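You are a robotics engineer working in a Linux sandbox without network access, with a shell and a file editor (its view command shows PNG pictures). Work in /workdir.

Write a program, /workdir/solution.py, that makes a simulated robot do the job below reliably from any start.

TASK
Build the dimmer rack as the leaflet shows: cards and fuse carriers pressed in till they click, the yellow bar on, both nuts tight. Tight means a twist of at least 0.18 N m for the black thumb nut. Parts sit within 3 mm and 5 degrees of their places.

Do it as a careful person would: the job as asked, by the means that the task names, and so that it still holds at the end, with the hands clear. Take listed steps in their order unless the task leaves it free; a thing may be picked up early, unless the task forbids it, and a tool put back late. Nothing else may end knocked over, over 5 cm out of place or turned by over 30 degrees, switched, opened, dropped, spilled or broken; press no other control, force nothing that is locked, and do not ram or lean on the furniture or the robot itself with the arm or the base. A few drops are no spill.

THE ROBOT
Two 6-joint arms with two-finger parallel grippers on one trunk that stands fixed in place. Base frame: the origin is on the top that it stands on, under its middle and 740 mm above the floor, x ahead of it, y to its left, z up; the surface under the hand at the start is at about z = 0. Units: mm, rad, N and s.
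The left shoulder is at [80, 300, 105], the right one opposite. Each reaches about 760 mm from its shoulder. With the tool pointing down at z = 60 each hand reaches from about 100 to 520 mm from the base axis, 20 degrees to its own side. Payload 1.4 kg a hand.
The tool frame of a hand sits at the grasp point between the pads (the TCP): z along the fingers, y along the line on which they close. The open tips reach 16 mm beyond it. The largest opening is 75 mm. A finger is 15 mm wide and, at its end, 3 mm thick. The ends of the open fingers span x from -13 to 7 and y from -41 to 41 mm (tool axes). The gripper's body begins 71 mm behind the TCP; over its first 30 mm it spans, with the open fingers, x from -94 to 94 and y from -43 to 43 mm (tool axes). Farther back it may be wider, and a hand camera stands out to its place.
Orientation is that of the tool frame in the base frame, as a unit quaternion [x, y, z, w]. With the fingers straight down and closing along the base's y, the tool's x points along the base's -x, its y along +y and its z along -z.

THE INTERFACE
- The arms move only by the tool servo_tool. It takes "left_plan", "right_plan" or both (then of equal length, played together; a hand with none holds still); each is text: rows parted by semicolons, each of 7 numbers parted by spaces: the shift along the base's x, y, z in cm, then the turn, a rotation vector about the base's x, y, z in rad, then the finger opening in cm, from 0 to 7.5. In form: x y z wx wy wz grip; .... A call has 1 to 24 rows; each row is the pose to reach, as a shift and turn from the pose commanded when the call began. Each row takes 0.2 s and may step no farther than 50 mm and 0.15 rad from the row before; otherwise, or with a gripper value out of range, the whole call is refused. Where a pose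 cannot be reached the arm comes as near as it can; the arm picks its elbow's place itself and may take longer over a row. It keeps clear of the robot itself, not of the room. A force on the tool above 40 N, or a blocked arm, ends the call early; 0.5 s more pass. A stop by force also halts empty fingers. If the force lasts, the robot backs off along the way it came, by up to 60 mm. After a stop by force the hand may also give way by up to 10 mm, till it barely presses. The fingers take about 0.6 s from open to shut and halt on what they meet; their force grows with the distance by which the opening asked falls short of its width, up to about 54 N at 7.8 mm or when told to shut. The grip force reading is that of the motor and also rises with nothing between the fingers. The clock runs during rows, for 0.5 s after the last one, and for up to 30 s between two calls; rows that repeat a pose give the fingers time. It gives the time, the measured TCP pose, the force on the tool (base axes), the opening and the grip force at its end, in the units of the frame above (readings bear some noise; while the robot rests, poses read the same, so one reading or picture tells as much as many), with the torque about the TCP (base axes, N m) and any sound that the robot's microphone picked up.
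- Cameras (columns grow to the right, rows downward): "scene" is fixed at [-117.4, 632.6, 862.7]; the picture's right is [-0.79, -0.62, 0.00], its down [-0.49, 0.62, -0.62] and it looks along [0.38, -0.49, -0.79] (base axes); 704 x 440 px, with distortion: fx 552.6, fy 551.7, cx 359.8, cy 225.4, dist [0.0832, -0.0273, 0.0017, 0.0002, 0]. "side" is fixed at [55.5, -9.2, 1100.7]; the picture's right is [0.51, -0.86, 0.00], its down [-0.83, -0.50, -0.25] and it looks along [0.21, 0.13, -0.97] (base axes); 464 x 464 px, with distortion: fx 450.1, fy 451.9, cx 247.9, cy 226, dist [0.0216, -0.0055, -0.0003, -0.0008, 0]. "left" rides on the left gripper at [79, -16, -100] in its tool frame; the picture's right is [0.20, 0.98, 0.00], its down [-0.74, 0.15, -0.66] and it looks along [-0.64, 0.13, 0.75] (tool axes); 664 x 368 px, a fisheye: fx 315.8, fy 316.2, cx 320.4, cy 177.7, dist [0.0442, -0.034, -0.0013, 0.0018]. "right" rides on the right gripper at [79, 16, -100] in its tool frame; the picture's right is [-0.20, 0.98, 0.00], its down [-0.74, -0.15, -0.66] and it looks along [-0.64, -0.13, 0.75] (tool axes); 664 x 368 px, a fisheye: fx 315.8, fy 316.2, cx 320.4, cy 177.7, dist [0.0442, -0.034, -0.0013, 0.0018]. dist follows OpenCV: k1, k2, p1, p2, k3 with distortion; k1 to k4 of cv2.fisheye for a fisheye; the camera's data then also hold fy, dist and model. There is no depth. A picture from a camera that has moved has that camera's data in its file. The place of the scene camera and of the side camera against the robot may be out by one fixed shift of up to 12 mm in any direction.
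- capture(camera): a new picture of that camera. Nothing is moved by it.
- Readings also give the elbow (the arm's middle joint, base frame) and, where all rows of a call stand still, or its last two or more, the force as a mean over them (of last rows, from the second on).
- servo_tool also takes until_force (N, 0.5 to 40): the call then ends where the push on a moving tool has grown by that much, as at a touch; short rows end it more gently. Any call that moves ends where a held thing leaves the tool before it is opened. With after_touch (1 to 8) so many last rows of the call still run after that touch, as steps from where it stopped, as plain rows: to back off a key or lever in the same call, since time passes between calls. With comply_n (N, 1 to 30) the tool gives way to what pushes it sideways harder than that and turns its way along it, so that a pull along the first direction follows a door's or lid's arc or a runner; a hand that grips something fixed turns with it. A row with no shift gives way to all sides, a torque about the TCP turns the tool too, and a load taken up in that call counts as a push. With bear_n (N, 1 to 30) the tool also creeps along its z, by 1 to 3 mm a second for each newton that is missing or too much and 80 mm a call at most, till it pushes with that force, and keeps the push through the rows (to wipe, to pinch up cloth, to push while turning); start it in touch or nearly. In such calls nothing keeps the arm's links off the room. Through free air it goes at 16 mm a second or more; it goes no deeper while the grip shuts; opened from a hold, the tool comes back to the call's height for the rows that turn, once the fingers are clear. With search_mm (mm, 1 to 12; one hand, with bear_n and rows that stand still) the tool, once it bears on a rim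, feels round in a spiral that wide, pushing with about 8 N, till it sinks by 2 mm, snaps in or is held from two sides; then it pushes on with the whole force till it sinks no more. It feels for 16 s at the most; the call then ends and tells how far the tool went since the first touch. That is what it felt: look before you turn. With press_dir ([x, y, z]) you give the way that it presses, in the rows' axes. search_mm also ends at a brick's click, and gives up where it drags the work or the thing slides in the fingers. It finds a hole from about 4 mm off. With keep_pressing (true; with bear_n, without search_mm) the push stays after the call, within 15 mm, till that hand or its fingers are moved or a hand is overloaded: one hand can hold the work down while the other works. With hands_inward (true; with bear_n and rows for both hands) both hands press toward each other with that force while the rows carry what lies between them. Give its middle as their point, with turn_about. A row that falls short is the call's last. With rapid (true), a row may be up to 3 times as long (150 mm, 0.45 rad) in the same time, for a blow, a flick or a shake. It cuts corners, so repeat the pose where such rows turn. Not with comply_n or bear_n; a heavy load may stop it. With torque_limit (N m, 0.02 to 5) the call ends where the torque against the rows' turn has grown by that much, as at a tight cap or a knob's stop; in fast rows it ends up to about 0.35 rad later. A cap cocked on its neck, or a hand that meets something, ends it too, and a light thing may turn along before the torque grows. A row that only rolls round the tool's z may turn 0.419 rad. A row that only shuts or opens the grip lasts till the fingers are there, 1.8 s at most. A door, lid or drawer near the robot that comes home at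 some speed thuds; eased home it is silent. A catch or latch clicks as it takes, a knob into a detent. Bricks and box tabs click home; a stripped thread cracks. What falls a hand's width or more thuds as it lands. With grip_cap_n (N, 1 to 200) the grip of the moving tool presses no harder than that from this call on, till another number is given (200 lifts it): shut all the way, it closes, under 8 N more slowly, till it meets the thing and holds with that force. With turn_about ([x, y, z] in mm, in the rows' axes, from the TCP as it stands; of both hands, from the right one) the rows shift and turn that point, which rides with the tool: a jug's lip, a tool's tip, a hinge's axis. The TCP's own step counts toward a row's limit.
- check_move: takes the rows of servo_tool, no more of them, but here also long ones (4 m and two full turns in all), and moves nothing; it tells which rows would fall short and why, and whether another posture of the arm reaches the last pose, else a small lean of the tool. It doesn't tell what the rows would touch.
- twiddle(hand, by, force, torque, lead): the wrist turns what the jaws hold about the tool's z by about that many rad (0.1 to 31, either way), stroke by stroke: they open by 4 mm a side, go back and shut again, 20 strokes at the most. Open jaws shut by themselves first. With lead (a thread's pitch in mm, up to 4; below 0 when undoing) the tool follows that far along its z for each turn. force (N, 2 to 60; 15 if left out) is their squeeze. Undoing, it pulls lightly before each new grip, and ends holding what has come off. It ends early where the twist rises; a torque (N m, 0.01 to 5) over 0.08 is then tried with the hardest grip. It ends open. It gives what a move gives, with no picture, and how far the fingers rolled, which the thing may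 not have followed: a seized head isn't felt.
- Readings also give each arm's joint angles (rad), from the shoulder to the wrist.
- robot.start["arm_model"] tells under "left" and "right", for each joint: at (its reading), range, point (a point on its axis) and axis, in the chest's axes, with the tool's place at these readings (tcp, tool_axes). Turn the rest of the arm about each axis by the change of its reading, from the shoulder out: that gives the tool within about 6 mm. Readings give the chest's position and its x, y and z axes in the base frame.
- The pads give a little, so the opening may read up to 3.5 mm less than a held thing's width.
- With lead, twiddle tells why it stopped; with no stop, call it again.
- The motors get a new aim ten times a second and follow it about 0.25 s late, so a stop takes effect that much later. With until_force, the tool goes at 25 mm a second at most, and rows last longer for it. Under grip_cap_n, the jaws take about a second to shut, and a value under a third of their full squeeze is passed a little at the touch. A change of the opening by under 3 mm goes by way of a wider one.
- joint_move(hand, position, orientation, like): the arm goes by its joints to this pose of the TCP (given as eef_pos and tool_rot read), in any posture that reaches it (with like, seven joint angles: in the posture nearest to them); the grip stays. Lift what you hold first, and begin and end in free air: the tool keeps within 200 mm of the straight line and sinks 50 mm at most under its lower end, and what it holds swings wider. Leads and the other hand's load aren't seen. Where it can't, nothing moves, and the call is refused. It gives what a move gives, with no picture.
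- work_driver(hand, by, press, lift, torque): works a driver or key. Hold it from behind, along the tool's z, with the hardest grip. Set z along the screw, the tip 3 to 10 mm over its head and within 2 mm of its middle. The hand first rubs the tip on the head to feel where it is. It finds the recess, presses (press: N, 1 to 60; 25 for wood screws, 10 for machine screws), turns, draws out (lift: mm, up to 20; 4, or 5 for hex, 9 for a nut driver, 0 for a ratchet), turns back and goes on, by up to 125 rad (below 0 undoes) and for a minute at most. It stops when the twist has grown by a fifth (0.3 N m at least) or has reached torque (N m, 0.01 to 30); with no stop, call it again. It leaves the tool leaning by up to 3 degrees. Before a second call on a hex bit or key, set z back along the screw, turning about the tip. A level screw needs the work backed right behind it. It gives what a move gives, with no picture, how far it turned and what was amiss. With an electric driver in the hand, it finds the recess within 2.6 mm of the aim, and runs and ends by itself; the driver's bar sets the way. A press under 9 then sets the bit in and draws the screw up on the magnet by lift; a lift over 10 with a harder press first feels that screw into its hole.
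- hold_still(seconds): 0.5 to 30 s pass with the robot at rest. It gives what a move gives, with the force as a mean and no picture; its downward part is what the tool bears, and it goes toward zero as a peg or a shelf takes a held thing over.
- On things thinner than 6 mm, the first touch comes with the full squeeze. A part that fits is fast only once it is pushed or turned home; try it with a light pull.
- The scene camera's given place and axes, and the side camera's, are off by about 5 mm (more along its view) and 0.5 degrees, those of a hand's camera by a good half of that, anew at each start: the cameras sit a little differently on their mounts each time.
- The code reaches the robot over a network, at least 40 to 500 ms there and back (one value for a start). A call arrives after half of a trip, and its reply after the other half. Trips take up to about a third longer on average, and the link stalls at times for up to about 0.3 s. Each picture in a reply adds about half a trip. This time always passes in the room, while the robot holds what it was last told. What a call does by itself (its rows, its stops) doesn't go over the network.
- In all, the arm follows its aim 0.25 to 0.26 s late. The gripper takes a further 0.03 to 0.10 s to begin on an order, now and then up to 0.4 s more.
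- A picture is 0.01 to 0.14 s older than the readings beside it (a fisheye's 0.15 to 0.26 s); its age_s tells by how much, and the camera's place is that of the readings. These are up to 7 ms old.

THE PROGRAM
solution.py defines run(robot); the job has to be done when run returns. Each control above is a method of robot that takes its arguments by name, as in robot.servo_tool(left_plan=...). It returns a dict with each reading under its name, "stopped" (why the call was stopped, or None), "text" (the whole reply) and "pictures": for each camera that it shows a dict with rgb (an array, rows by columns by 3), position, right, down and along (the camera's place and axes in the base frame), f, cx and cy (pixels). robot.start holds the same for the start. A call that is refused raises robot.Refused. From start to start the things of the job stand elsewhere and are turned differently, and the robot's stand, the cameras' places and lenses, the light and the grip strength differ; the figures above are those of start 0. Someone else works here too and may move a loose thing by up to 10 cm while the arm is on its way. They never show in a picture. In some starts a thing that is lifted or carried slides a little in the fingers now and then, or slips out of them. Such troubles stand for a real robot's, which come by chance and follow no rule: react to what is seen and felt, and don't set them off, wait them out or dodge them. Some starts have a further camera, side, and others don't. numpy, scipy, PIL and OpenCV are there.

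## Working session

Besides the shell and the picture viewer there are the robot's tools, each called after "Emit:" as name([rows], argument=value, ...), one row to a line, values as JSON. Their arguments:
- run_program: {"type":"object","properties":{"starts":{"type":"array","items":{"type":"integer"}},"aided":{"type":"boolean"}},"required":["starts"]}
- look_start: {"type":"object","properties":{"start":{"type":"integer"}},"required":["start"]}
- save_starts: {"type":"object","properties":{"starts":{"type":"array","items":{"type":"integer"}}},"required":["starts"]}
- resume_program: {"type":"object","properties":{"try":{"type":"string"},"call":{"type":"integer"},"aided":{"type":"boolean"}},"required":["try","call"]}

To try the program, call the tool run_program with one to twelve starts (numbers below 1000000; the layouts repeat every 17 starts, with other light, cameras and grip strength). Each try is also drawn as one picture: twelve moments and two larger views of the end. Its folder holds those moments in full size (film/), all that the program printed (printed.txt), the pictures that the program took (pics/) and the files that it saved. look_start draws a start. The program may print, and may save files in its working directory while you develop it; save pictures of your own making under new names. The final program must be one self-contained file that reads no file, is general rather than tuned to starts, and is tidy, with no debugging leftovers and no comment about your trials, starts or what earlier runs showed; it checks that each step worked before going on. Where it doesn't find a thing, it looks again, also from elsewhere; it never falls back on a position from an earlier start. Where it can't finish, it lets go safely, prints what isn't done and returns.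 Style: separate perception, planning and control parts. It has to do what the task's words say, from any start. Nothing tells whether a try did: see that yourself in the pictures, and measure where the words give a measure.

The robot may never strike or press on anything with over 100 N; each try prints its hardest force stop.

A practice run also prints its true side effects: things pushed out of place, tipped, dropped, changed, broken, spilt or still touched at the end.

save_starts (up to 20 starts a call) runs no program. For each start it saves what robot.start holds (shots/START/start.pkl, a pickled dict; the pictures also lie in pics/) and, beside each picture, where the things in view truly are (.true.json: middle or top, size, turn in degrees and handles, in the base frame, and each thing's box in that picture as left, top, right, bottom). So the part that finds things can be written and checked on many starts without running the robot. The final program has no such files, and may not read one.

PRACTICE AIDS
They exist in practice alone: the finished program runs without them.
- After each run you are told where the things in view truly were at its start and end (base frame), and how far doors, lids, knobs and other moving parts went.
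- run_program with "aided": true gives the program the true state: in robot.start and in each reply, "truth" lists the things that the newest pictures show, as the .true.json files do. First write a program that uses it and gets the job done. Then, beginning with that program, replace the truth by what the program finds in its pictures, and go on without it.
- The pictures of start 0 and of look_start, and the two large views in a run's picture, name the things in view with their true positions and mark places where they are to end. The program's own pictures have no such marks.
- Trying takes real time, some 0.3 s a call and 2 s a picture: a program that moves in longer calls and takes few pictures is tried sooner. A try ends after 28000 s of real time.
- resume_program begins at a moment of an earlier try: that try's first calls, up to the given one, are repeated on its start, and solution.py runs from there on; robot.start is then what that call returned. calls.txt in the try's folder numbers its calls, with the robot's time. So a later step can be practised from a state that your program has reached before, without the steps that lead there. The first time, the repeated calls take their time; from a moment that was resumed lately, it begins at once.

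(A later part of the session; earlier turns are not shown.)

```bash
cd /workdir; cat src/j_fit.py src/k_job.py
```

```text
# =====================================================================================
# The job, part 3: fitting the parts
# =====================================================================================

PRESS_FORCES = (7.0, 12.0, 16.0, 20.0, 24.0, 27.0)
PITCH, RUN_SQUEEZE = 1.0, 35.0
SEATED_TORQUE, TIGHT_TORQUE, NUT_STIFFNESS = 0.15, 0.28, 0.7


class Place:
    """Where a part belongs. Above that: where it meets the rim of its hole, and where it rests before it is pressed or
    screwed home. Also the room that a hand takes there."""

    def __init__(self, name, kind, at, rim, rest):
        self.name, self.kind, self.T, self.rim, self.rest = name, kind, shift(*at), rim, rest
        self.leeway = Leeway(rim + 9.0, FINGER_PLAY, 14.0) if kind == "nut" else Leeway(rim + 14.0, 6.0, 35.0)

    def offset(self, T):
        """How far the top of a part is beside this place at the most, and how far above it."""
        top = SHAPES[self.kind].high[:, 2].max()
        ends = np.array([(0.0, y, top) for _, y in STUDS] if self.kind == "bar" else [(0.0, 0.0, top)])
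        points = apply(T, ends) - self.T[:3, 3]
        return np.linalg.norm(abs(points[:, :2]) - abs(ends[:, :2]), axis=1).max(), points[:, 2].max() - top

    def holds(self, T):
        """Whether a part at a pose has gone into this place, if not all the way."""
        beside, above = self.offset(T)
        return (beside < 4 and above < min(self.rest + 8, self.rim - 1) and T[2, 2] > 0.97
                and (self.kind not in CARDS or T[0, 0] > 0.9))


def slot(number, kind):
    return Place("the %s in slot %d" % (kind, number), kind, (SLOT_X, SLOT_Y[number - 1], SEAT_Z),
                 GUIDE_TOP - SEAT_Z - 8, 6.5)


STEPS = [[slot(3, "control card"), slot(1, "power card")],
         [slot(number, "triac card") for number in (2, 4, 5)],
         [Place("fuse carrier %d" % (k + 1), "fuse carrier", (x, y, SOCKET_TOP - 22), 22.0, 6.5)
          for k, (x, y) in enumerate(SOCKETS)],
         [Place("the bar", "bar", (STUDS[0][0], 0, RACK_TOP), STUD_TOP - RACK_TOP, 0.0)],
         [Place("nut %d" % (k + 1), "nut", (x, y, RACK_TOP + 10.5), STUD_TOP - RACK_TOP - 10.5, 6.0)
          for k, (x, y) in enumerate(STUDS)]]
PLACES = [place for step in STEPS for place in step]


class Fitter(Handler):
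    """Brings held parts into their places and makes them fast."""

    def views(self, arm, hands):
        views = [self.scene.look(hand) for hand in hands]
        return [view for view in views if view.sighting or view.hand == arm.hand]

    def height(self, arm, place):
        return place.offset(self.scene.pose_of(arm.load))[1]

    def hover(self, arm, T, hands):
        """Holds a part still at a pose, as the cameras see it."""
        for _ in range(3):
            arm.centre(T @ inv(arm.hold))
            self.check_hold(arm, self.views(arm, hands), 1.0, 0.03)
            off = apply(inv(T) @ self.scene.pose_of(arm.load), arm.load.body.corners) - arm.load.body.corners
            log('      hover', six(inv(T) @ self.scene.pose_of(arm.load)) * [1, 1, 1, 57, 57, 57])  # DEV
            if np.abs(off).max() < 1.8:
                break

    def enter(self, arm, place, T, hands, radius):
        """Feels the part into its hole and down to where it rests. Tells whether it has got there."""
        def tool_at(height):
            return moved(T, height * EZ) @ inv(arm.hold)

        if place.kind not in CARDS:
            arm.stir(tool_at(place.rim), 5.0, radius, 1 / STUDS[0][1] if place.kind == "bar" else 0.0)
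        arm.line(tool_at(max(place.rim - 11, place.rest - 2)), 15.0)
        log('      entered', place.offset(self.scene.pose_of(arm.load)), 'rim', place.rim, 'F', arm.force, true_near(arm))  # DEV
        if place.kind == "nut":
            self.check_hold(arm, self.views(arm, hands), 1.0, 0.03)
            beside, above = place.offset(self.scene.pose_of(arm.load))
            log('      nut seen', beside, above)  # DEV
            return beside < 1.8 and above < place.rest + 2
        if self.height(arm, place) > place.rim - 6:
            return False
        arm.line(tool_at(place.rest + 8), 40.0, until_force=10)
        arm.stir(tool_at(place.rest + 3), 5.0, 1.0, 0.0)
        log('      rests', place.offset(self.scene.pose_of(arm.load)), 'F', arm.force, true_near(arm))  # DEV
        return self.height(arm, place) < place.rest + 7

    def press(self, arm, part):
        """Bears down on a part, harder and harder till it clicks."""
        clicks = arm.clicks
        for force in PRESS_FORCES[:1 if part.kind == "bar" else None]:
            stopped = arm.push(force)
            log('      pressed', force, (0, arm.tool[2, 3]), 'F', arm.force, true_near(arm))  # DEV
            if stopped or arm.clicks > clicks:
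                break
        if not stopped:
            arm.push(force / 3)
        arm.push(0.0)
        part.clicked |= arm.clicks > clicks

    def fit(self, route):
        scene, arm, part, place = self.scene, self.arms[route.hand], route.part, route.place
        T, hands = route.tool @ arm.hold, [arm.hand]

        def look():
            views = self.watch(arm, place)
            hands.extend(view.hand for view in views)
            return views + [scene.look(arm.hand)]

        self.carry(arm, moved(route.tool, place.leeway.rise * EZ), look)
        try:
            for radius in (2.5, 2.5, 4.0, 3.0):
                self.hover(arm, moved(T, (place.rim + 5) * EZ), hands)
                if self.enter(arm, place, T, hands, radius):
                    break
                arm.line(moved(T, (place.rim + 7) * EZ) @ inv(arm.hold), 25.0)
            else:
                part.bad_grips.append(inv(arm.hold))
                arm.held_by = (arm.held_by[0], False)
                raise Trouble("%s doesn't go in" % place.name)
        except Trouble:
            arm.line(moved(T, place.leeway.rise * EZ) @ inv(arm.hold), 25.0)
            raise
        if part.kind != "nut":
            self.press(arm, part)
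        self.let_go(arm, place.leeway)
        above = self.confirm(part, place, moved(T, place.rest * (not part.clicked) * EZ), self.views(arm, hands))
        part.fast = (part.clicked or part.kind == "bar") and above < 2.5

    def confirm(self, part, place, T, views):
        """Makes sure that a part that has been let go is in its place, about at a pose. Gives its height there."""
        part.T, part.information, part.place = T, spring_at(part.body.middle, 1.5, 0.02), None
        seen = self.scene.locate(part, views, 2.0, 0.02)
        log('      confirm', place.name, seen, place.offset(part.T), part.clicked, true_near(None, part.T[:3, 3]))  # DEV
        if not seen or not place.holds(part.T):
            raise Trouble("%s hasn't stayed in" % place.name, self.scene.middle_of(part))
        above = place.offset(part.T)[1]
        part.T, part.place = pose(T[:3, :3], apply(place.T, above * (above > 2.5) * EZ)), place
        return above

    def press_home(self, part):
        """Presses a part that is in its place home with the fingertips. If it won't go, it has to be fitted anew."""
        place = part.place
        touch = plan_touch(self.scene.models, part, np.zeros((1, 3)), [0.0], self.scene.things([part]))
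        if touch:
            arm = self.arms[touch[0]]
            self.touch(arm, part, touch[1])
            self.press(arm, part)
            arm.line(moved(arm.aimed_tool, TOUCH_RISE * EZ), 40.0)
        T = pose(part.T[:3, :3], place.T[:3, 3]) if part.clicked else part.T
        part.fast = self.confirm(part, place, T, self.look_round([part], 2)) < 2.5 or part.clicked
        if not part.fast:
            part.place, part.stuck = None, True
            raise Trouble("%s doesn't go home" % place.name)

    def run_down(self, arm, tools, drags):
        """Turns a gripped nut along some tool poses. Tells whether it has met the bar."""
        if arm.follow(arm.joints(tools[1:]), 1.13, torque_limit=SEATED_TORQUE):
            return True
        drags.append(arm.torque[2])
        return drags[-1] - np.median(drags) > SEATED_TORQUE

    def tighten(self, arm, tools, drags):
        """Turns a gripped nut in ever smaller steps. Tells whether the wrist has felt that it is tight."""
        at, twists = 0.0, [0.0, 0.0]
        while min(twists[-2:]) < TIGHT_TORQUE:
            at += np.clip(0.7 * (TIGHT_TORQUE - twists[-1]) / NUT_STIFFNESS, 0.015, 0.2) / STROKE_STEP
            if at > len(tools) - 1 or len(twists) > 30 or not gap_suits(arm.gap, NUT_WIDTH):
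                return False
            arm.follow([arm.joints(blend(tools[int(at)], tools[math.ceil(at)], at % 1))], 0.5, rest=2)
            twists.append(arm.torque[2] - np.median(drags))
            log('      twist %.2f at %.2f' % (twists[-1], at * STROKE_STEP), true_near(arm))  # DEV
        return True

    def stroke(self, arm, tools, seated, drags):
        """Grips a nut, runs it down or tightens it, opens and turns back.
        Tells whether it has had the nut, how far it has turned and whether that is done."""
        arm.settle(tools[0], 1.5, 2)
        arm.grip(0.0, grip_cap_n=200 if seated else RUN_SQUEEZE)
        gripped = gap_suits(arm.gap, NUT_WIDTH)
        done = gripped and (self.tighten if seated else self.run_down)(arm, moved(tools, -1.5 * EZ), drags)
        last = np.argmin(gap_between(tools, arm.tool)[1])
        log('      stroke', 'gap', arm.gap, 'angle', last, 'M', arm.torque, 'F', arm.force, done, true_near(arm))  # DEV
        arm.grip(NUT_WIDTH + FINGER_PLAY, grip_cap_n=200)
        arm.follow(arm.joints(tools[last::-1]), 1.13)
        return gripped, last * STROKE_STEP, done

    def screw(self, part):
        """Runs a nut down its stud, stroke by stroke, and tightens it."""
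        scene, place = self.scene, part.place
        hand, tools = plan_strokes(scene.models, place, scene.things([part]))
        arm, height, middle = self.arms[hand], place.offset(part.T)[1], len(tools) // 2
        sunk = PITCH * STROKE_STEP * np.arange(len(tools))[:, None] / (2 * math.pi)
        log('   strokes', hand, len(tools), tools[0][:3, 2], true_near(None, part.T[:3, 3]))  # DEV
        self.park(self.arms[other_hand(hand)])
        self.travel_to(arm, moved(tools[middle], (height + place.leeway.back) * EZ), NUT_WIDTH + FINGER_PLAY)
        scene.look(hand)
        arm.line(moved(tools[middle], height * EZ), 30.0, until_force=12)
        arm.follow(arm.joints(moved(tools[middle::-1], height * EZ)))
        gripped, seated, tight, drags, left = True, False, False, [0.05], 2 * math.pi * (height + 3) / PITCH
        while gripped and left > 0 and not tight:
            gripped, angle, done = self.stroke(arm, moved(tools, (height - sunk) * EZ), seated, drags)
            seated, tight = done, seated and done
            left, height = left - max(angle, 1.0), max(height - PITCH * angle / (2 * math.pi), 0.0)
        arm.follow(arm.joints(moved(tools[:middle + 1], height * EZ)))
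        arm.line(moved(arm.aimed_tool, place.leeway.back * EZ), 40.0)
        above = self.confirm(part, place, moved(place.T, height * EZ), [scene.look(hand)])
        part.fast = tight and above < 2.5
        if left <= 0 and above > place.rest - 1.5:
            part.place, part.stuck = None, True
        if not part.fast:
            raise Trouble("%s isn't tight yet" % place.name)


# =====================================================================================
# The job, part 4: what comes next
# =====================================================================================


class Job(Fitter):
    def unfinished(self, places):
        return [place for place in places if not any(part.place is place and part.fast for part in self.scene.parts)]

    def held(self):
        return [arm.load for arm in self.arms.values() if arm.load]

    def blockers(self, place):
        """The lying parts that another one would meet on its way into a place."""
        way = apply(moved(place.T, np.outer(np.linspace(0, place.leeway.rise, 4), EZ)), OUTLINES[place.kind])
        return [part for part in self.scene.lying() if part.body.distance(apply(inv(part.T), way), 5.0).min() < 1]

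    def route_aside(self, part):
        return self.route_for(part, next(place for place in self.unfinished(PLACES) if place.kind == part.kind), True)

    def best_route(self, parts, places):
        """The cheapest route of any of the parts to the first of the free places that has a good one."""
        routes = []
        for place in places:
            if not self.blockers(place):
                routes += filter(None, [self.route_for(part, place) for part in parts if part.kind == place.kind])
            if any(route.cost < DEAD_END for route in routes):
                break
        return min(routes, key=lambda route: route.cost, default=None)

    def follow(self, route):
        """Does the first step of a route."""
        if not route:
            raise Trouble("there is no way on for a part")
        log('  route', route.part.kind, self.scene.middle_of(route.part), 'held' if route.picks is None else 'pick' + ' cramped' * (route.picks.leeway.play < 16), route.hand, route.action, route.place.name, 'cost %.1f' % route.cost, describe(route.grips, route.grip), route.action == 'pass' and describe(route.grips, route.take), route.tool[:3, 3])  # DEV
        (self.pick if route.picks else {"pass": self.pass_over, "lay": self.lay, "fit": self.fit}[route.action])(route)

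    def make_room(self, wanted, places):
        """Takes up a part that is in the way, or drags one that can't be taken up. Tells whether there was any."""
        scene = self.scene
        hindrances = sum([scene.lying_on(part) for part in wanted] + [self.blockers(place) for place in places], [])
        spots = np.array([scene.middle_of(part) for part in wanted] + [place.T[:3, 3] for place in places])
        away = {part: part.body.distance(apply(inv(part.T), spots), 80.0).min() for part in scene.lying()}
        neighbours = [part for part in sorted(away, key=away.get)
                      if away[part] < 80 and not part.set_aside and not part.doubted]
        for part in dict.fromkeys(hindrances + wanted + neighbours):
            if not scene.lying_on(part):
                route = self.route_aside(part)
                if route and (part in hindrances or part not in wanted):
                    self.follow(route)
                    return True
                drag = not route and part.drags < 3 and plan_drag(scene.models, part, scene.things([part]))
                if drag:
                    log('  drag', part.kind, scene.middle_of(part), drag[0], drag[1][:3, 2], drag[2])  # DEV
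                    self.drag(part, *drag)
                    return True
        return False

    def fetch(self, places):
        """Takes up a part for one of these places, or does what has to be done before that."""
        scene, kinds = self.scene, [place.kind for place in places]
        wanted = [part for part in scene.lying() if part.kind in kinds and not part.doubted]
        route = self.best_route([part for part in wanted if not scene.lying_on(part)], places)
        missing = [kind for kind in kinds if scene.missing()[kind]]
        if route and route.cost < DEAD_END:
            self.follow(route)
        elif missing:
            self.search(missing[0])
        elif not self.make_room(wanted, places):
            route = self.best_route(wanted, places)
            if not route:
                for part in wanted:
                    part.misses += 1
                raise Trouble("no %s can be taken up" % kinds[0], self.scene.middle_of(wanted[0]))
            self.follow(route)

    def advance(self, places):
        """Does the next thing that brings a part nearer to one of these places."""
        held = self.held()
        for part in [] if held else self.scene.lying():
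            part.place = next((place for place in places
                               if place.kind == part.kind and place.holds(part.T) and not part.stuck), None)
        started = [part for part in self.scene.parts if part.place in places]
        if held:
            self.follow(not held[0].unsure and self.best_route(held, places) or self.route_aside(held[0]))
        elif started:
            (self.screw if started[0].kind == "nut" else self.press_home)(started[0])
        else:
            self.fetch(places)

    def attempt(self, action, *arguments):
        """Does something. If that goes wrong, or its sums don't work out, it looks at what has happened.
        Tells whether it has worked."""
        try:
            action(*arguments)
            return True
        except (Trouble, ValueError, IndexError) as trouble:
            log('TROUBLE', trouble, '' if isinstance(trouble, Trouble) else traceback.format_exc())  # DEV
            self.scene.unseen = []
            if getattr(trouble, "near", None) is not None and action != self.review:
                self.attempt(self.review, trouble.near)
            return False

    def finish(self, step):
        """Works at the places of one step till they are done, or till too much has gone wrong. Tells which."""
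        turns, troubles = 10 + 24 * len(step), 10 + 5 * len(step)
        while self.unfinished(step) and turns and troubles:
            checkpoint(self, self.unfinished(step)[0])  # DEV
            turns, troubles = turns - 1, troubles - (not self.attempt(self.advance, self.unfinished(step)))
        return not self.unfinished(step)

    def wind_up(self):
        """Lays aside whatever is still held, draws the arms back and tells how far the job has got."""
        for _ in range(6):
            if self.held():
                self.attempt(lambda: self.follow(self.route_aside(self.held()[0])))
        for arm in self.arms.values():
            any(self.attempt(self.park, arm) for _ in range(3))
        undone = [place.name for place in self.unfinished(PLACES)]
        print("Not done: " + ", ".join(undone) if undone else "The rack is built.")

    def build(self):
        if any(self.attempt(self.survey) for _ in range(2)):
            for kind in KIT:
                if self.scene.missing()[kind]:
                    self.attempt(self.search, kind)
            for step in STEPS:
                if not self.finish(step):
                    break
        self.wind_up()


def run(robot):
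    Job(robot).build()
```

```bash
cd /workdir; cat src/a_base.py; sed -n 1,249p src/b_shapes.py
```

```text
import collections
import functools
import math

import cv2
import numpy as np
from scipy import ndimage
from scipy.spatial import ConvexHull
from scipy.spatial.transform import Rotation

# =====================================================================================
# Geometry helpers (mm, rad; poses are 4 x 4 matrices)
# =====================================================================================

EX, EY, EZ = np.eye(3)
ORIGIN = np.eye(4)
HANDS = ("left", "right")


def other_hand(hand):
    return "right" if hand == "left" else "left"


def unit(v):
    v = np.asarray(v, float)
    return v / np.maximum(np.linalg.norm(v, axis=-1, keepdims=True), 1e-12)


def rot(vector):
    return Rotation.from_rotvec(np.asarray(vector, float)).as_matrix()


def rotvec(matrix):
    return Rotation.from_matrix(matrix).as_rotvec()


def pose(R=np.eye(3), p=(0.0, 0.0, 0.0)):
    R, p = np.asarray(R, float), np.asarray(p, float)
    T = np.zeros(np.broadcast_shapes(R.shape[:-2], p.shape[:-1]) + (4, 4))
    T[..., :3, :3], T[..., :3, 3], T[..., 3, 3] = R, p, 1.0
    return T


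def shift(x=0.0, y=0.0, z=0.0):
    return pose(p=(x, y, z))


def spin(axis, angle):
    return pose(rot(np.multiply.outer(angle, axis)))


def inv(T):
    R = np.swapaxes(T[..., :3, :3], -1, -2)
    return pose(R, -(R @ T[..., :3, 3:])[..., 0])


def apply(T, points):
    """Points (n x 3) moved by a pose, or by each of a stack of poses."""
    points = np.asarray(points, float)
    if points.ndim == 1:
        return T[..., :3, :3] @ points + T[..., :3, 3]
    return points @ np.swapaxes(T[..., :3, :3], -1, -2) + T[..., None, :3, 3]


def moved(T, by):
    """The pose shifted along the axes that it is given in."""
    return pose(T[..., :3, :3], T[..., :3, 3] + by)


def small(step):
    """The pose for a shift and a rotation vector, given as six numbers."""
    step = np.asarray(step, float)
    return pose(rot(step[..., 3:].reshape(-1, 3)).reshape(step.shape[:-1] + (3, 3)), step[..., :3])


def six(T):
    return np.concatenate([T[..., :3, 3], rotvec(T[..., :3, :3].reshape(-1, 3, 3)).reshape(T.shape[:-2] + (3,))], -1)


def frame(z, y_hint):
    """Axes with the given z and a y as near to the hint as can be."""
    z = unit(z)
    x = unit(np.cross(y_hint, z))
    return np.stack([x, np.cross(z, x), np.broadcast_to(z, x.shape)], axis=-1)


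def gap_between(A, B):
    """Distance and angle between two poses."""
    cosine = ((A[..., :3, :3] * B[..., :3, :3]).sum(axis=(-1, -2)) - 1) / 2
    return np.linalg.norm(A[..., :3, 3] - B[..., :3, 3], axis=-1), np.arccos(np.clip(cosine, -1, 1))


def blend(A, B, share):
    turn = rotvec(B[:3, :3] @ A[:3, :3].T)
    share = np.asarray(share, float)
    return pose(rot(np.multiply.outer(share, turn)) @ A[:3, :3],
                A[:3, 3] + np.multiply.outer(share, B[:3, 3] - A[:3, 3]))


# =====================================================================================
# Arm kinematics. Both arms use one convention: yaw, three pitches, wrist yaw, roll.
# =====================================================================================

ARM_BASE = {"left": np.array([60.0, 300.0, 105.0]), "right": np.array([60.0, -300.0, 105.0])}
SHOULDER_OUT, UPPER_ARM, FOREARM, WRIST_LINK = 20.0, 264.0, (245.0, 60.0), 74.0
WRIST_TO_TCP = np.array([44.0, 0.0, 166.3])
TOOL_AT_ZERO = np.array([[0.0, 0.0, 1.0], [0.0, 1.0, 0.0], [-1.0, 0.0, 0.0]])
JOINT_LOW = np.array([-2.5, -1.5359, -1.5359, -1.5359, -1.5359, -2.0595])
JOINT_HIGH = np.array([2.5, 2.0595, 1.4835, 1.5359, 1.5359, 2.0595])


def axis_turn(axis, angle):
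    c, s = np.cos(angle), np.sin(angle)
    i, j = (axis + 1) % 3, (axis + 2) % 3
    R = np.zeros(np.shape(angle) + (3, 3))
    R[..., axis, axis], R[..., i, i], R[..., j, j], R[..., i, j], R[..., j, i] = 1.0, c, c, -s, s
    return R


def arm_chain(hand, q):
    """Shoulder, elbow, forearm end and wrist points, the joint axes and the tool's pose."""
    q = np.asarray(q, float)
    R1 = axis_turn(2, q[..., 0])
    R2 = R1 @ axis_turn(1, q[..., 1])
    R3 = R2 @ axis_turn(1, q[..., 2])
    R4 = R3 @ axis_turn(1, q[..., 3])
    R5 = R4 @ axis_turn(2, q[..., 4])
    tool = R5 @ axis_turn(0, q[..., 5]) @ TOOL_AT_ZERO
    shoulder = ARM_BASE[hand] + SHOULDER_OUT * R1[..., 0]
    elbow = shoulder + UPPER_ARM * R2[..., 2]
    fore = elbow + FOREARM[0] * R3[..., 0] + FOREARM[1] * R3[..., 2]
    wrist = fore + WRIST_LINK * R4[..., 0]
    points = np.stack([shoulder, elbow, fore, wrist], axis=-2)
    axes = np.stack([R1[..., 2], R1[..., 1], R1[..., 1], R1[..., 1], R4[..., 2], R5[..., 0]], axis=-2)
    return points, axes, pose(tool, wrist + tool @ WRIST_TO_TCP)


def forward(hand, q):
    return arm_chain(hand, q)[2]


def inverse(hand, T):
    """Joint angles for tool poses, and their least distance from a joint's end (below 0: out of reach)."""
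    R = T[..., :3, :3]
    wrist = T[..., :3, 3] - R @ WRIST_TO_TCP - ARM_BASE[hand]
    yaw = np.arctan2(wrist[..., 1], wrist[..., 0])
    M = axis_turn(2, -yaw) @ R @ TOOL_AT_ZERO.T
    wrist_yaw = np.arcsin(np.clip(M[..., 1, 0], -1, 1))
    pitch = np.arctan2(-M[..., 2, 0], M[..., 0, 0])
    pitch = np.where(pitch < -2.0, pitch + 2 * math.pi, pitch)
    roll = np.arctan2(-M[..., 1, 2], M[..., 1, 1])
    out = np.hypot(wrist[..., 0], wrist[..., 1]) - SHOULDER_OUT - WRIST_LINK * np.cos(pitch)
    up = wrist[..., 2] + WRIST_LINK * np.sin(pitch)
    span, fore = np.hypot(out, up), math.hypot(*FOREARM)
    cosine = (span ** 2 - UPPER_ARM ** 2 - fore ** 2) / (2 * UPPER_ARM * fore)
    bend = np.arccos(np.clip(cosine, -1, 1))
    shoulder = np.arctan2(out, up) - np.arctan2(fore * np.sin(bend), UPPER_ARM + fore * np.cos(bend))
    elbow = bend - math.atan2(FOREARM[0], FOREARM[1])
    q = np.stack([yaw, shoulder, elbow, pitch - shoulder - elbow, wrist_yaw, roll], axis=-1)
    margin = np.minimum(q - JOINT_LOW, JOINT_HIGH - q).min(axis=-1)
    return q, np.minimum(margin, np.where(cosine > 0.9, 3.0 * (0.96 - cosine), 1.0))


def gravity_torques(hand, q):
    """The torques (N m) with which the arm's own weight loads its joints."""
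    points, axes, tool = arm_chain(hand, q)
    shoulder, elbow, fore, wrist = np.moveaxis(points, -2, 0)
    weights = [(11.8, (shoulder + elbow) / 2), (9.8, (elbow + fore) / 2), (3.9, fore), (3.9, wrist),
               (7.8, apply(tool, (30.0, 0.0, -100.0)))]
    levers = [sum(weight * (at - pivot) for weight, at in weights[first:]) for pivot, first in
              zip((shoulder, shoulder, elbow, fore, wrist, wrist), (0, 0, 1, 3, 4, 4))]
    return (np.cross(np.stack(levers, axis=-2), -EZ) * axes).sum(axis=-1) / 1000


# =====================================================================================
# Shapes of the kit, the bench and the robot, as unions of convex solids.
# The world frame lies on the bench under the middle of the kitting board, x ahead, z up.
# =====================================================================================

BOARD, MAT, GREY, BLACK, BLUE, RED, GREEN, PCB, YELLOW, GOLD, ORANGE, PINK, METAL, HOLE, ANY = range(15)


class Solid:
    """A convex solid. Its corners give its faces and edges; the top face may have a colour of its own."""

    def __init__(self, corners, colour, top=None, round_=False, traced=True):
        self.corners, self.traced = np.asarray(corners, float), traced
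        planes = ConvexHull(self.corners).equations
        self.planes = planes[np.sort(np.unique(planes.round(4) + 0.0, axis=0, return_index=True)[1])]
        self.on_face = np.abs(self.corners @ self.planes[:, :3].T + self.planes[:, 3]).T < 1e-3
        self.colours = np.where(self.planes[:, 2] > 0.99, colour if top is None else top, colour)
        self.edges = []
        for i, j in zip(*np.where(np.triu(self.on_face.astype(int) @ self.on_face.T, 1) == 2)):
            a, b = self.corners[self.on_face[i] & self.on_face[j]]
            smooth = round_ and self.planes[i, :3] @ self.planes[j, :3] > 0.8
            self.edges.append((a, b, self.planes[i, :3], self.planes[j, :3], smooth))

    def surface(self, step, rng):
        """Points spread over the faces: place, normal, colour and the area that each stands for."""
        rows = []
        for plane, on, colour in zip(self.planes, self.on_face, self.colours):
            corners = self.corners[on]
            along = max((corners[k] - corners[k - 1] for k in range(len(corners))), key=np.linalg.norm)
            along = min((b - a for a, b, n1, n2, _ in self.edges if max(n1 @ plane[:3], n2 @ plane[:3]) > 0.999),
                        key=lambda edge: -abs(unit(edge) @ along))
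            axes = frame(plane[:3], along)
            flat = corners @ axes
            low, size = flat.min(axis=0), np.ptp(flat, axis=0)
            counts = np.maximum(np.round(size[:2] / step), 1).astype(int)
            grid = (np.stack(np.meshgrid(*map(np.arange, counts)), -1).reshape(-1, 2)
                    + rng.uniform(0.15, 0.85, (counts.prod(), 2)))
            points = (low + np.c_[grid * size[:2] / counts, np.zeros(len(grid))]) @ axes.T
            inside = (points @ self.planes[:, :3].T + self.planes[:, 3]).max(axis=1) < 1e-2
            rows += [(*p, *plane[:3], colour, size[0] * size[1] / len(grid)) for p in points[inside]]
        return rows


def box(x, y, z, colour, **more):
    return Solid([(a, b, c) for a in x for b in y for c in z], colour, **more)


def cylinder(x, y, radius, z, colour, sides=16, **more):
    angles = np.arange(sides) * 2 * math.pi / sides
    radius *= 2 / (1 + math.cos(math.pi / sides))
    return Solid([(x + radius * math.cos(a), y + radius * math.sin(a), c) for a in angles for c in z],
                 colour, round_=True, **more)


class Body:
    """A rigid thing: its solids, points along its edges, and rays and distances against it."""

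    def __init__(self, solids, edge_step=4.0):
        self.solids = solids
        self.planes = np.concatenate([s.planes for s in solids]).astype(np.float32)
        self.colours = np.concatenate([s.colours for s in solids])
        self.first = np.cumsum([0] + [len(s.planes) for s in solids])
        self.low = np.array([s.corners.min(axis=0) for s in solids])
        self.high = np.array([s.corners.max(axis=0) for s in solids])
        self.corners = np.concatenate([s.corners for s in solids])
        self.middle = (self.low.min(axis=0) + self.high.max(axis=0)) / 2
        self.radius = np.linalg.norm(self.corners - self.middle, axis=1).max()
        rows = np.zeros((0, 13))
        for a, b, n1, n2, smooth in (edge for s in solids if s.traced for edge in s.edges):
            count = max(int(round(np.linalg.norm(b - a) / edge_step)), 1)
            points = a + np.outer((np.arange(count) + 0.5) / count, b - a)
            rows = np.r_[rows, np.c_[points, np.tile(np.r_[unit(b - a), n1, n2, smooth], (count, 1))]]
        rows = rows[self.distance(rows[:, :3] + 0.2 * (rows[:, 6:9] + rows[:, 9:12]), 2.0) > 0]
        self.edge, self.tangent, self.smooth = rows[:, :3], rows[:, 3:6], rows[:, 12] > 0
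        self.sides = rows[:, 6:12].reshape(-1, 2, 3)

    def distance(self, points, within=60.0):
        """Signed distance of points from the body (never too large), at most the given bound."""
        flat = np.asarray(points, np.float32).reshape(-1, 3)
        best = np.full(len(flat), within, np.float32)
        if len(flat):
            x, y, z = np.ascontiguousarray(flat.T)
            low, high = self.low - within, self.high + within
            for k in np.where(((low < flat.max(axis=0)) & (high > flat.min(axis=0))).all(axis=1))[0]:
                near = np.flatnonzero((z < high[k, 2]) & (y > low[k, 1]) & (y < high[k, 1])
                                      & (x > low[k, 0]) & (x < high[k, 0]) & (z > low[k, 2]))
                planes = self.planes[self.first[k]:self.first[k + 1]]
                outside = planes[:, :3] @ flat[near].T + planes[:, 3:]
                if len(planes) == 6:
                    depth = np.linalg.norm(np.maximum(outside, 0), axis=0) + np.minimum(outside.max(axis=0), 0)
                else:
                    depth = outside.max(axis=0)
                best[near] = np.minimum(best[near], depth)
        return best.reshape(np.shape(points)[:-1])

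    def cast(self, origin, rays):
        """How far unit rays from one point go till they meet the body, and which face they meet."""
        depth, face = np.full(len(rays), np.inf), np.zeros(len(rays), int)
        rays = np.asarray(rays, np.float32)
        to_solid = (self.low + self.high) / 2 - origin
        spare = (to_solid ** 2).sum(axis=1) - ((self.high - self.low) ** 2).sum(axis=1) / 4
        aimed = to_solid.astype(np.float32) @ rays.T > np.where(spare > 0, np.sqrt(abs(spare)), -np.inf)[:, None]
        for k in np.where(aimed.any(axis=1))[0]:
            near = np.flatnonzero(aimed[k])
            planes = self.planes[self.first[k]:self.first[k + 1]]
            slope = planes[:, :3] @ rays[near].T + 1e-12
            reach = -(planes[:, :3] @ origin + planes[:, 3])[:, None] / slope
            entry = np.where(slope < 0, reach, -np.inf)
            enters = entry.max(axis=0)
            hit = (enters > 0) & (enters < np.where(slope > 0, reach, np.inf).min(axis=0)) & (enters < depth[near])
            depth[near[hit]], face[near[hit]] = enters[hit], self.first[k] + entry[:, hit].argmax(axis=0)
        return depth, face


class Skin:
    """Points on the outside of a body, and the area that each shows when seen from each of many sides."""

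    def __init__(self, body, step, keep=None):
        rng = np.random.default_rng(0)
        rows = np.array([row for solid in body.solids for row in solid.surface(step, rng)])
        rows = rows[body.distance(rows[:, :3] + 0.3 * rows[:, 3:6], 2.0) > 0]
        rows = np.float32(rows if keep is None else rows[keep(rows[:, :3], rows[:, 3:6], rows[:, 7])])
        self.points, self.normals, self.colours = rows[:, :3], rows[:, 3:6], rows[:, 6].astype(np.int32)
        height, around = np.linspace(-0.995, 0.995, 200), np.arange(200) * 2.39996
        self.sides = np.c_[np.sqrt(1 - height ** 2)[:, None] * np.c_[np.cos(around), np.sin(around)], height]
        eyes = body.middle + 2000 * self.sides
        self.middle, self.areas = body.middle, rows[:, 7] * np.array(
            [body.cast(eye, unit(self.points + 0.3 * self.normals - eye))[0]
             > np.linalg.norm(self.points - eye, axis=1) - 2 for eye in eyes])


SLOT_X, SLOT_Y, SEAT_Z = -24.0, (60.0, 30.0, 0.0, -30.0, -60.0), 22.0
RACK_TOP, GUIDE_TOP = 102.5, 100.0
STUDS, STUD_TOP = ((-68.0, 104.5), (-68.0, -104.5)), 123.0
SOCKETS, SOCKET_TOP = ((-112.0, 50.0), (-112.0, 0.0), (-112.0, -50.0)), 52.0
BOARD_TOP = 8.0
HANDLE, HANDLE_HALF = np.array([10.0, 0.0, 90.0]), np.array([21.7, 5.6, 10.0])


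def fixture_solids():
    """The kitting board with its holders, and the rack's case on it."""
    solids = [box((-150, 150), (-380, 380), (0, BOARD_TOP), BLACK, top=BOARD),
              box((-132, 32), (-120, 120), (BOARD_TOP, 19), GREY),
              box((-130, -80), (-100, 100), (18, 28), GREY),
              box((-80, -76), (-80, 80), (18, GUIDE_TOP), GREY, top=METAL),
              box((28, 32), (-80, 80), (18, GUIDE_TOP), GREY, top=METAL),
              box((-76, 28), (-80, 80), (18, 20), PCB, traced=False)]
    for side in (1, -1):
        solids.append(box((-80, 32), (79.5 * side, 120 * side), (18, RACK_TOP), GREY))
        for x in ((-139, -112), (13, 39)):
            solids.append(box(x, (101 * side, 127 * side), (BOARD_TOP, 14), GREY, traced=False))
    solids += [cylinder(x, y, 2.8, (RACK_TOP, STUD_TOP), METAL, sides=12) for x, y in STUDS]
    solids += [cylinder(x, y, 10.2, (28, SOCKET_TOP), BLACK) for x, y in SOCKETS]
    solids += [box(x, (y + side * 4, y + side * 8), (20, GUIDE_TOP), METAL)
               for y in SLOT_Y for side in (1, -1) for x in ((-76, -70.5), (22.5, 28))]
    solids += [box((x - 6, x + 6), (y - 6.6, y + 6.6), (BOARD_TOP, 44), GREY)
               for y in (310, 250, 190, -190, -250) for x in (45, -55)]
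    solids += [box((-134, -106), (y - 4, y + 4), (BOARD_TOP, 22), GREY, traced=False) for y in (182, 322)]
    solids += [cylinder(-115, y, 11, (BOARD_TOP, 32), PINK) for y in (-265, -305, -345)]
    solids += [cylinder(-115, y, 2.5, (BOARD_TOP, 20), GREY, sides=8, traced=False) for y in (-165, -220)]
    return solids


def card_solids(colour, *components):
    """A card upright: x along its plate, y out of its solder side, z up from the end of its connector."""
    return [box((-50, 50), (-0.9, 0.9), (8, 78), PCB),
            box((-36, 12), (-1.2, 1.2), (0, 8), GOLD),
            box((-56, 56), (-13, 13), (78, 80), colour),
            box(*zip(HANDLE - HANDLE_HALF, HANDLE + HANDLE_HALF), colour),
            *(box(x, (-height, -0.9), z, tint, traced=False) for x, z, height, tint in components)]


FIXTURE = Body(fixture_solids(), edge_step=6.0)
ROOM = Body([box((-425, 425), (-600, 600), (-200, 0), MAT, traced=False),
             box((425, 900), (-1200, 1200), (-200, 1500), ANY, traced=False),
             box((-1200, 900), (-1200, -600), (-200, 1500), ANY, traced=False),
             box((-425, 425), (610, 1400), (-200, 120), ANY, traced=False),
             box((130, 425), (610, 1400), (0, 280), ANY, traced=False),
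             box((-1200, -495), (-600, -470), (-200, 1500), ANY, traced=False)])
LEAFLET = Body([Solid([(x, y, z) for y in (-210, 210) for x, z in ((-97, 0), (96, 0), (96, 265), (41, 265))],
                      ANY, traced=False)])
SHAPES = {
    "power card": Body(card_solids(RED, ((-34, -2), (30, 58), 12.5, BLUE), ((6, 32), (38, 50), 12, BLACK))),
    "control card": Body(card_solids(GREEN, ((-36, 36), (22, 62), 4, ANY))),
    "triac card": Body(card_solids(BLUE, ((-31, -9), (39, 61), 11, ORANGE), ((-30, -10), (22, 30), 9, YELLOW),
                                   ((7, 33), (35, 60), 11, BLACK))),
    "fuse carrier": Body([cylinder(0, 0, 7.8, (22, 39.9), BLACK), cylinder(0, 0, 6.4, (39.9, 40), ORANGE),
                          cylinder(0, 0, 3.15, (5.5, 22), METAL, sides=12),
                          cylinder(0, 0, 3.15, (0, 5.5), ANY, sides=12, traced=False)], edge_step=2.5),
    "nut": Body([cylinder(0, 0, 12.8, (5, 14.95), BLACK, sides=20), cylinder(0, 0, 7, (0.05, 5), BLACK, sides=12),
                 cylinder(0, 0, 3.3, (0, 15), HOLE, sides=12)], edge_step=2.5),
    "bar": Body([box((-7, 7), (-118, 118), (0, 10), YELLOW)]
                + [cylinder(0, y, 3.5, (-0.05, 10.05), HOLE, sides=12) for _, y in STUDS]),
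}
CARDS, ROUND = ("power card", "control card", "triac card"), ("fuse carrier", "nut")
KIT = {"control card": 1, "power card": 1, "triac card": 3, "bar": 1, "fuse carrier": 3, "nut": 2}

# The gripper in the tool's axes. A finger by levels: z, back, front and thickness.
FULL_OPENING, TIP, REACH, PAD_Z = 75.0, 13.0, 14.0, 9.0
FINGER_LEVELS = np.array([(TIP, -6.5, 6.5, 2.0), (-15, -28.5, 7.8, 6.3), (-44, -54, 9.5, 18), (-66, -92, 13, 30)])
LEFT_MOUNT = pose(frame((-0.643, 0.133, 0.7541), (-0.7385, 0.153, -0.6567)), (79.0, -16.3, -100.4))
MOUNT = {"left": LEFT_MOUNT, "right": np.diag([1, -1, 1, 1.0]) @ LEFT_MOUNT @ np.diag([-1, 1, 1, 1.0])}


def finger_solids(side, out=0.0, grow=0.0, colour=ANY):
    return [Solid([(x, (y + out) * side, z + grow * (z == TIP)) for z, back, front, thick in FINGER_LEVELS[k:k + 2]
                   for x in (back - grow, front + grow) for y in (-grow, thick + grow)], colour, traced=k == 0)
            for k in range(3)]


@functools.cache
def gripper_balls(hand, opening):
    """Balls (x, y, z, radius) that fill the gripper of a hand, or of either one."""
    balls, z = [], REACH - 1.5
    while z > -62:
        back, front, thick = (np.interp(-z, -FINGER_LEVELS[:, 0], FINGER_LEVELS[:, k]) for k in (1, 2, 3))
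        radius = max(thick / 2 + 0.3, 1.5)
        count = int(math.ceil((front - back - 2 * radius) / (1.3 * radius + 3))) + 1
        balls += [(x, side * (opening / 2 + radius), z, radius)
                  for x in np.linspace(back + radius, front - radius, count) for side in (1, -1)]
        z -= 0.8 * radius + 3
    y = MOUNT[hand][1, 3] if hand else 0.0
    balls += [(x, b, -76, 17) for x in (-78, -56, -33, -10) for b in (-33, -11, 11, 33)]
    balls += [(-44, 0, c, 34) for c in (-108, -138, -168)] + [(x, y / 2, -112, 13) for x in (0, 20, 40, 60)]
    return np.array(balls + [(82, y + b, -110, 20) for b in (-7, 7)])


FINGERS = {side: Body(finger_solids(side, grow=0.7)) for side in (1, -1)}
OPEN_FINGERS = Body([s for side in (1, -1) for s in finger_solids(side, FULL_OPENING / 2, colour=BLACK)], 1.5)
PALM = Body([box((-92, 14), (-47, 47), (-90, -58), ANY), box((-78, -10), (-34, 34), (-200, -90), ANY)])
CAMERA_ARM = Body([box((-10, 66), (-20, 20), (-122, -102), ANY), box((62, 100), (-40, 40), (-128, -92), ANY)])
LINKS = [Body([box((-45, 45), (-42, 42), (-42, length + 42), ANY)])
         for length in (UPPER_ARM, math.hypot(*FOREARM), WRIST_LINK, 45.0)]
STAND = Body([cylinder(0, 0, 48, (0, 80), ANY, sides=10), box((-160, 32), (-32, 32), (80, 900), ANY)]
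             + [solid for x, y, _ in ARM_BASE.values() for solid in (
                 box((x - 38, x + 38), (y - 102, y + 102), (0, 6), ANY), cylinder(x, y, 42, (0, 135), ANY, sides=10))])


def gripper_things(tool, gap):
    return [(PALM, tool)] + [(FINGERS[side], tool @ shift(y=side * gap / 2)) for side in (1, -1)]


def link_ends(hand, q):
    """Both ends of each link of the arm, the pitch axis, and the tool's pose."""
    points, axes, tool = arm_chain(hand, q)
    motor = points[..., 3:, :] + 45.0 * axes[..., 4:5, :]
    return points, np.concatenate([points[..., 1:, :], motor], axis=-2), axes[..., 1, :], tool
```

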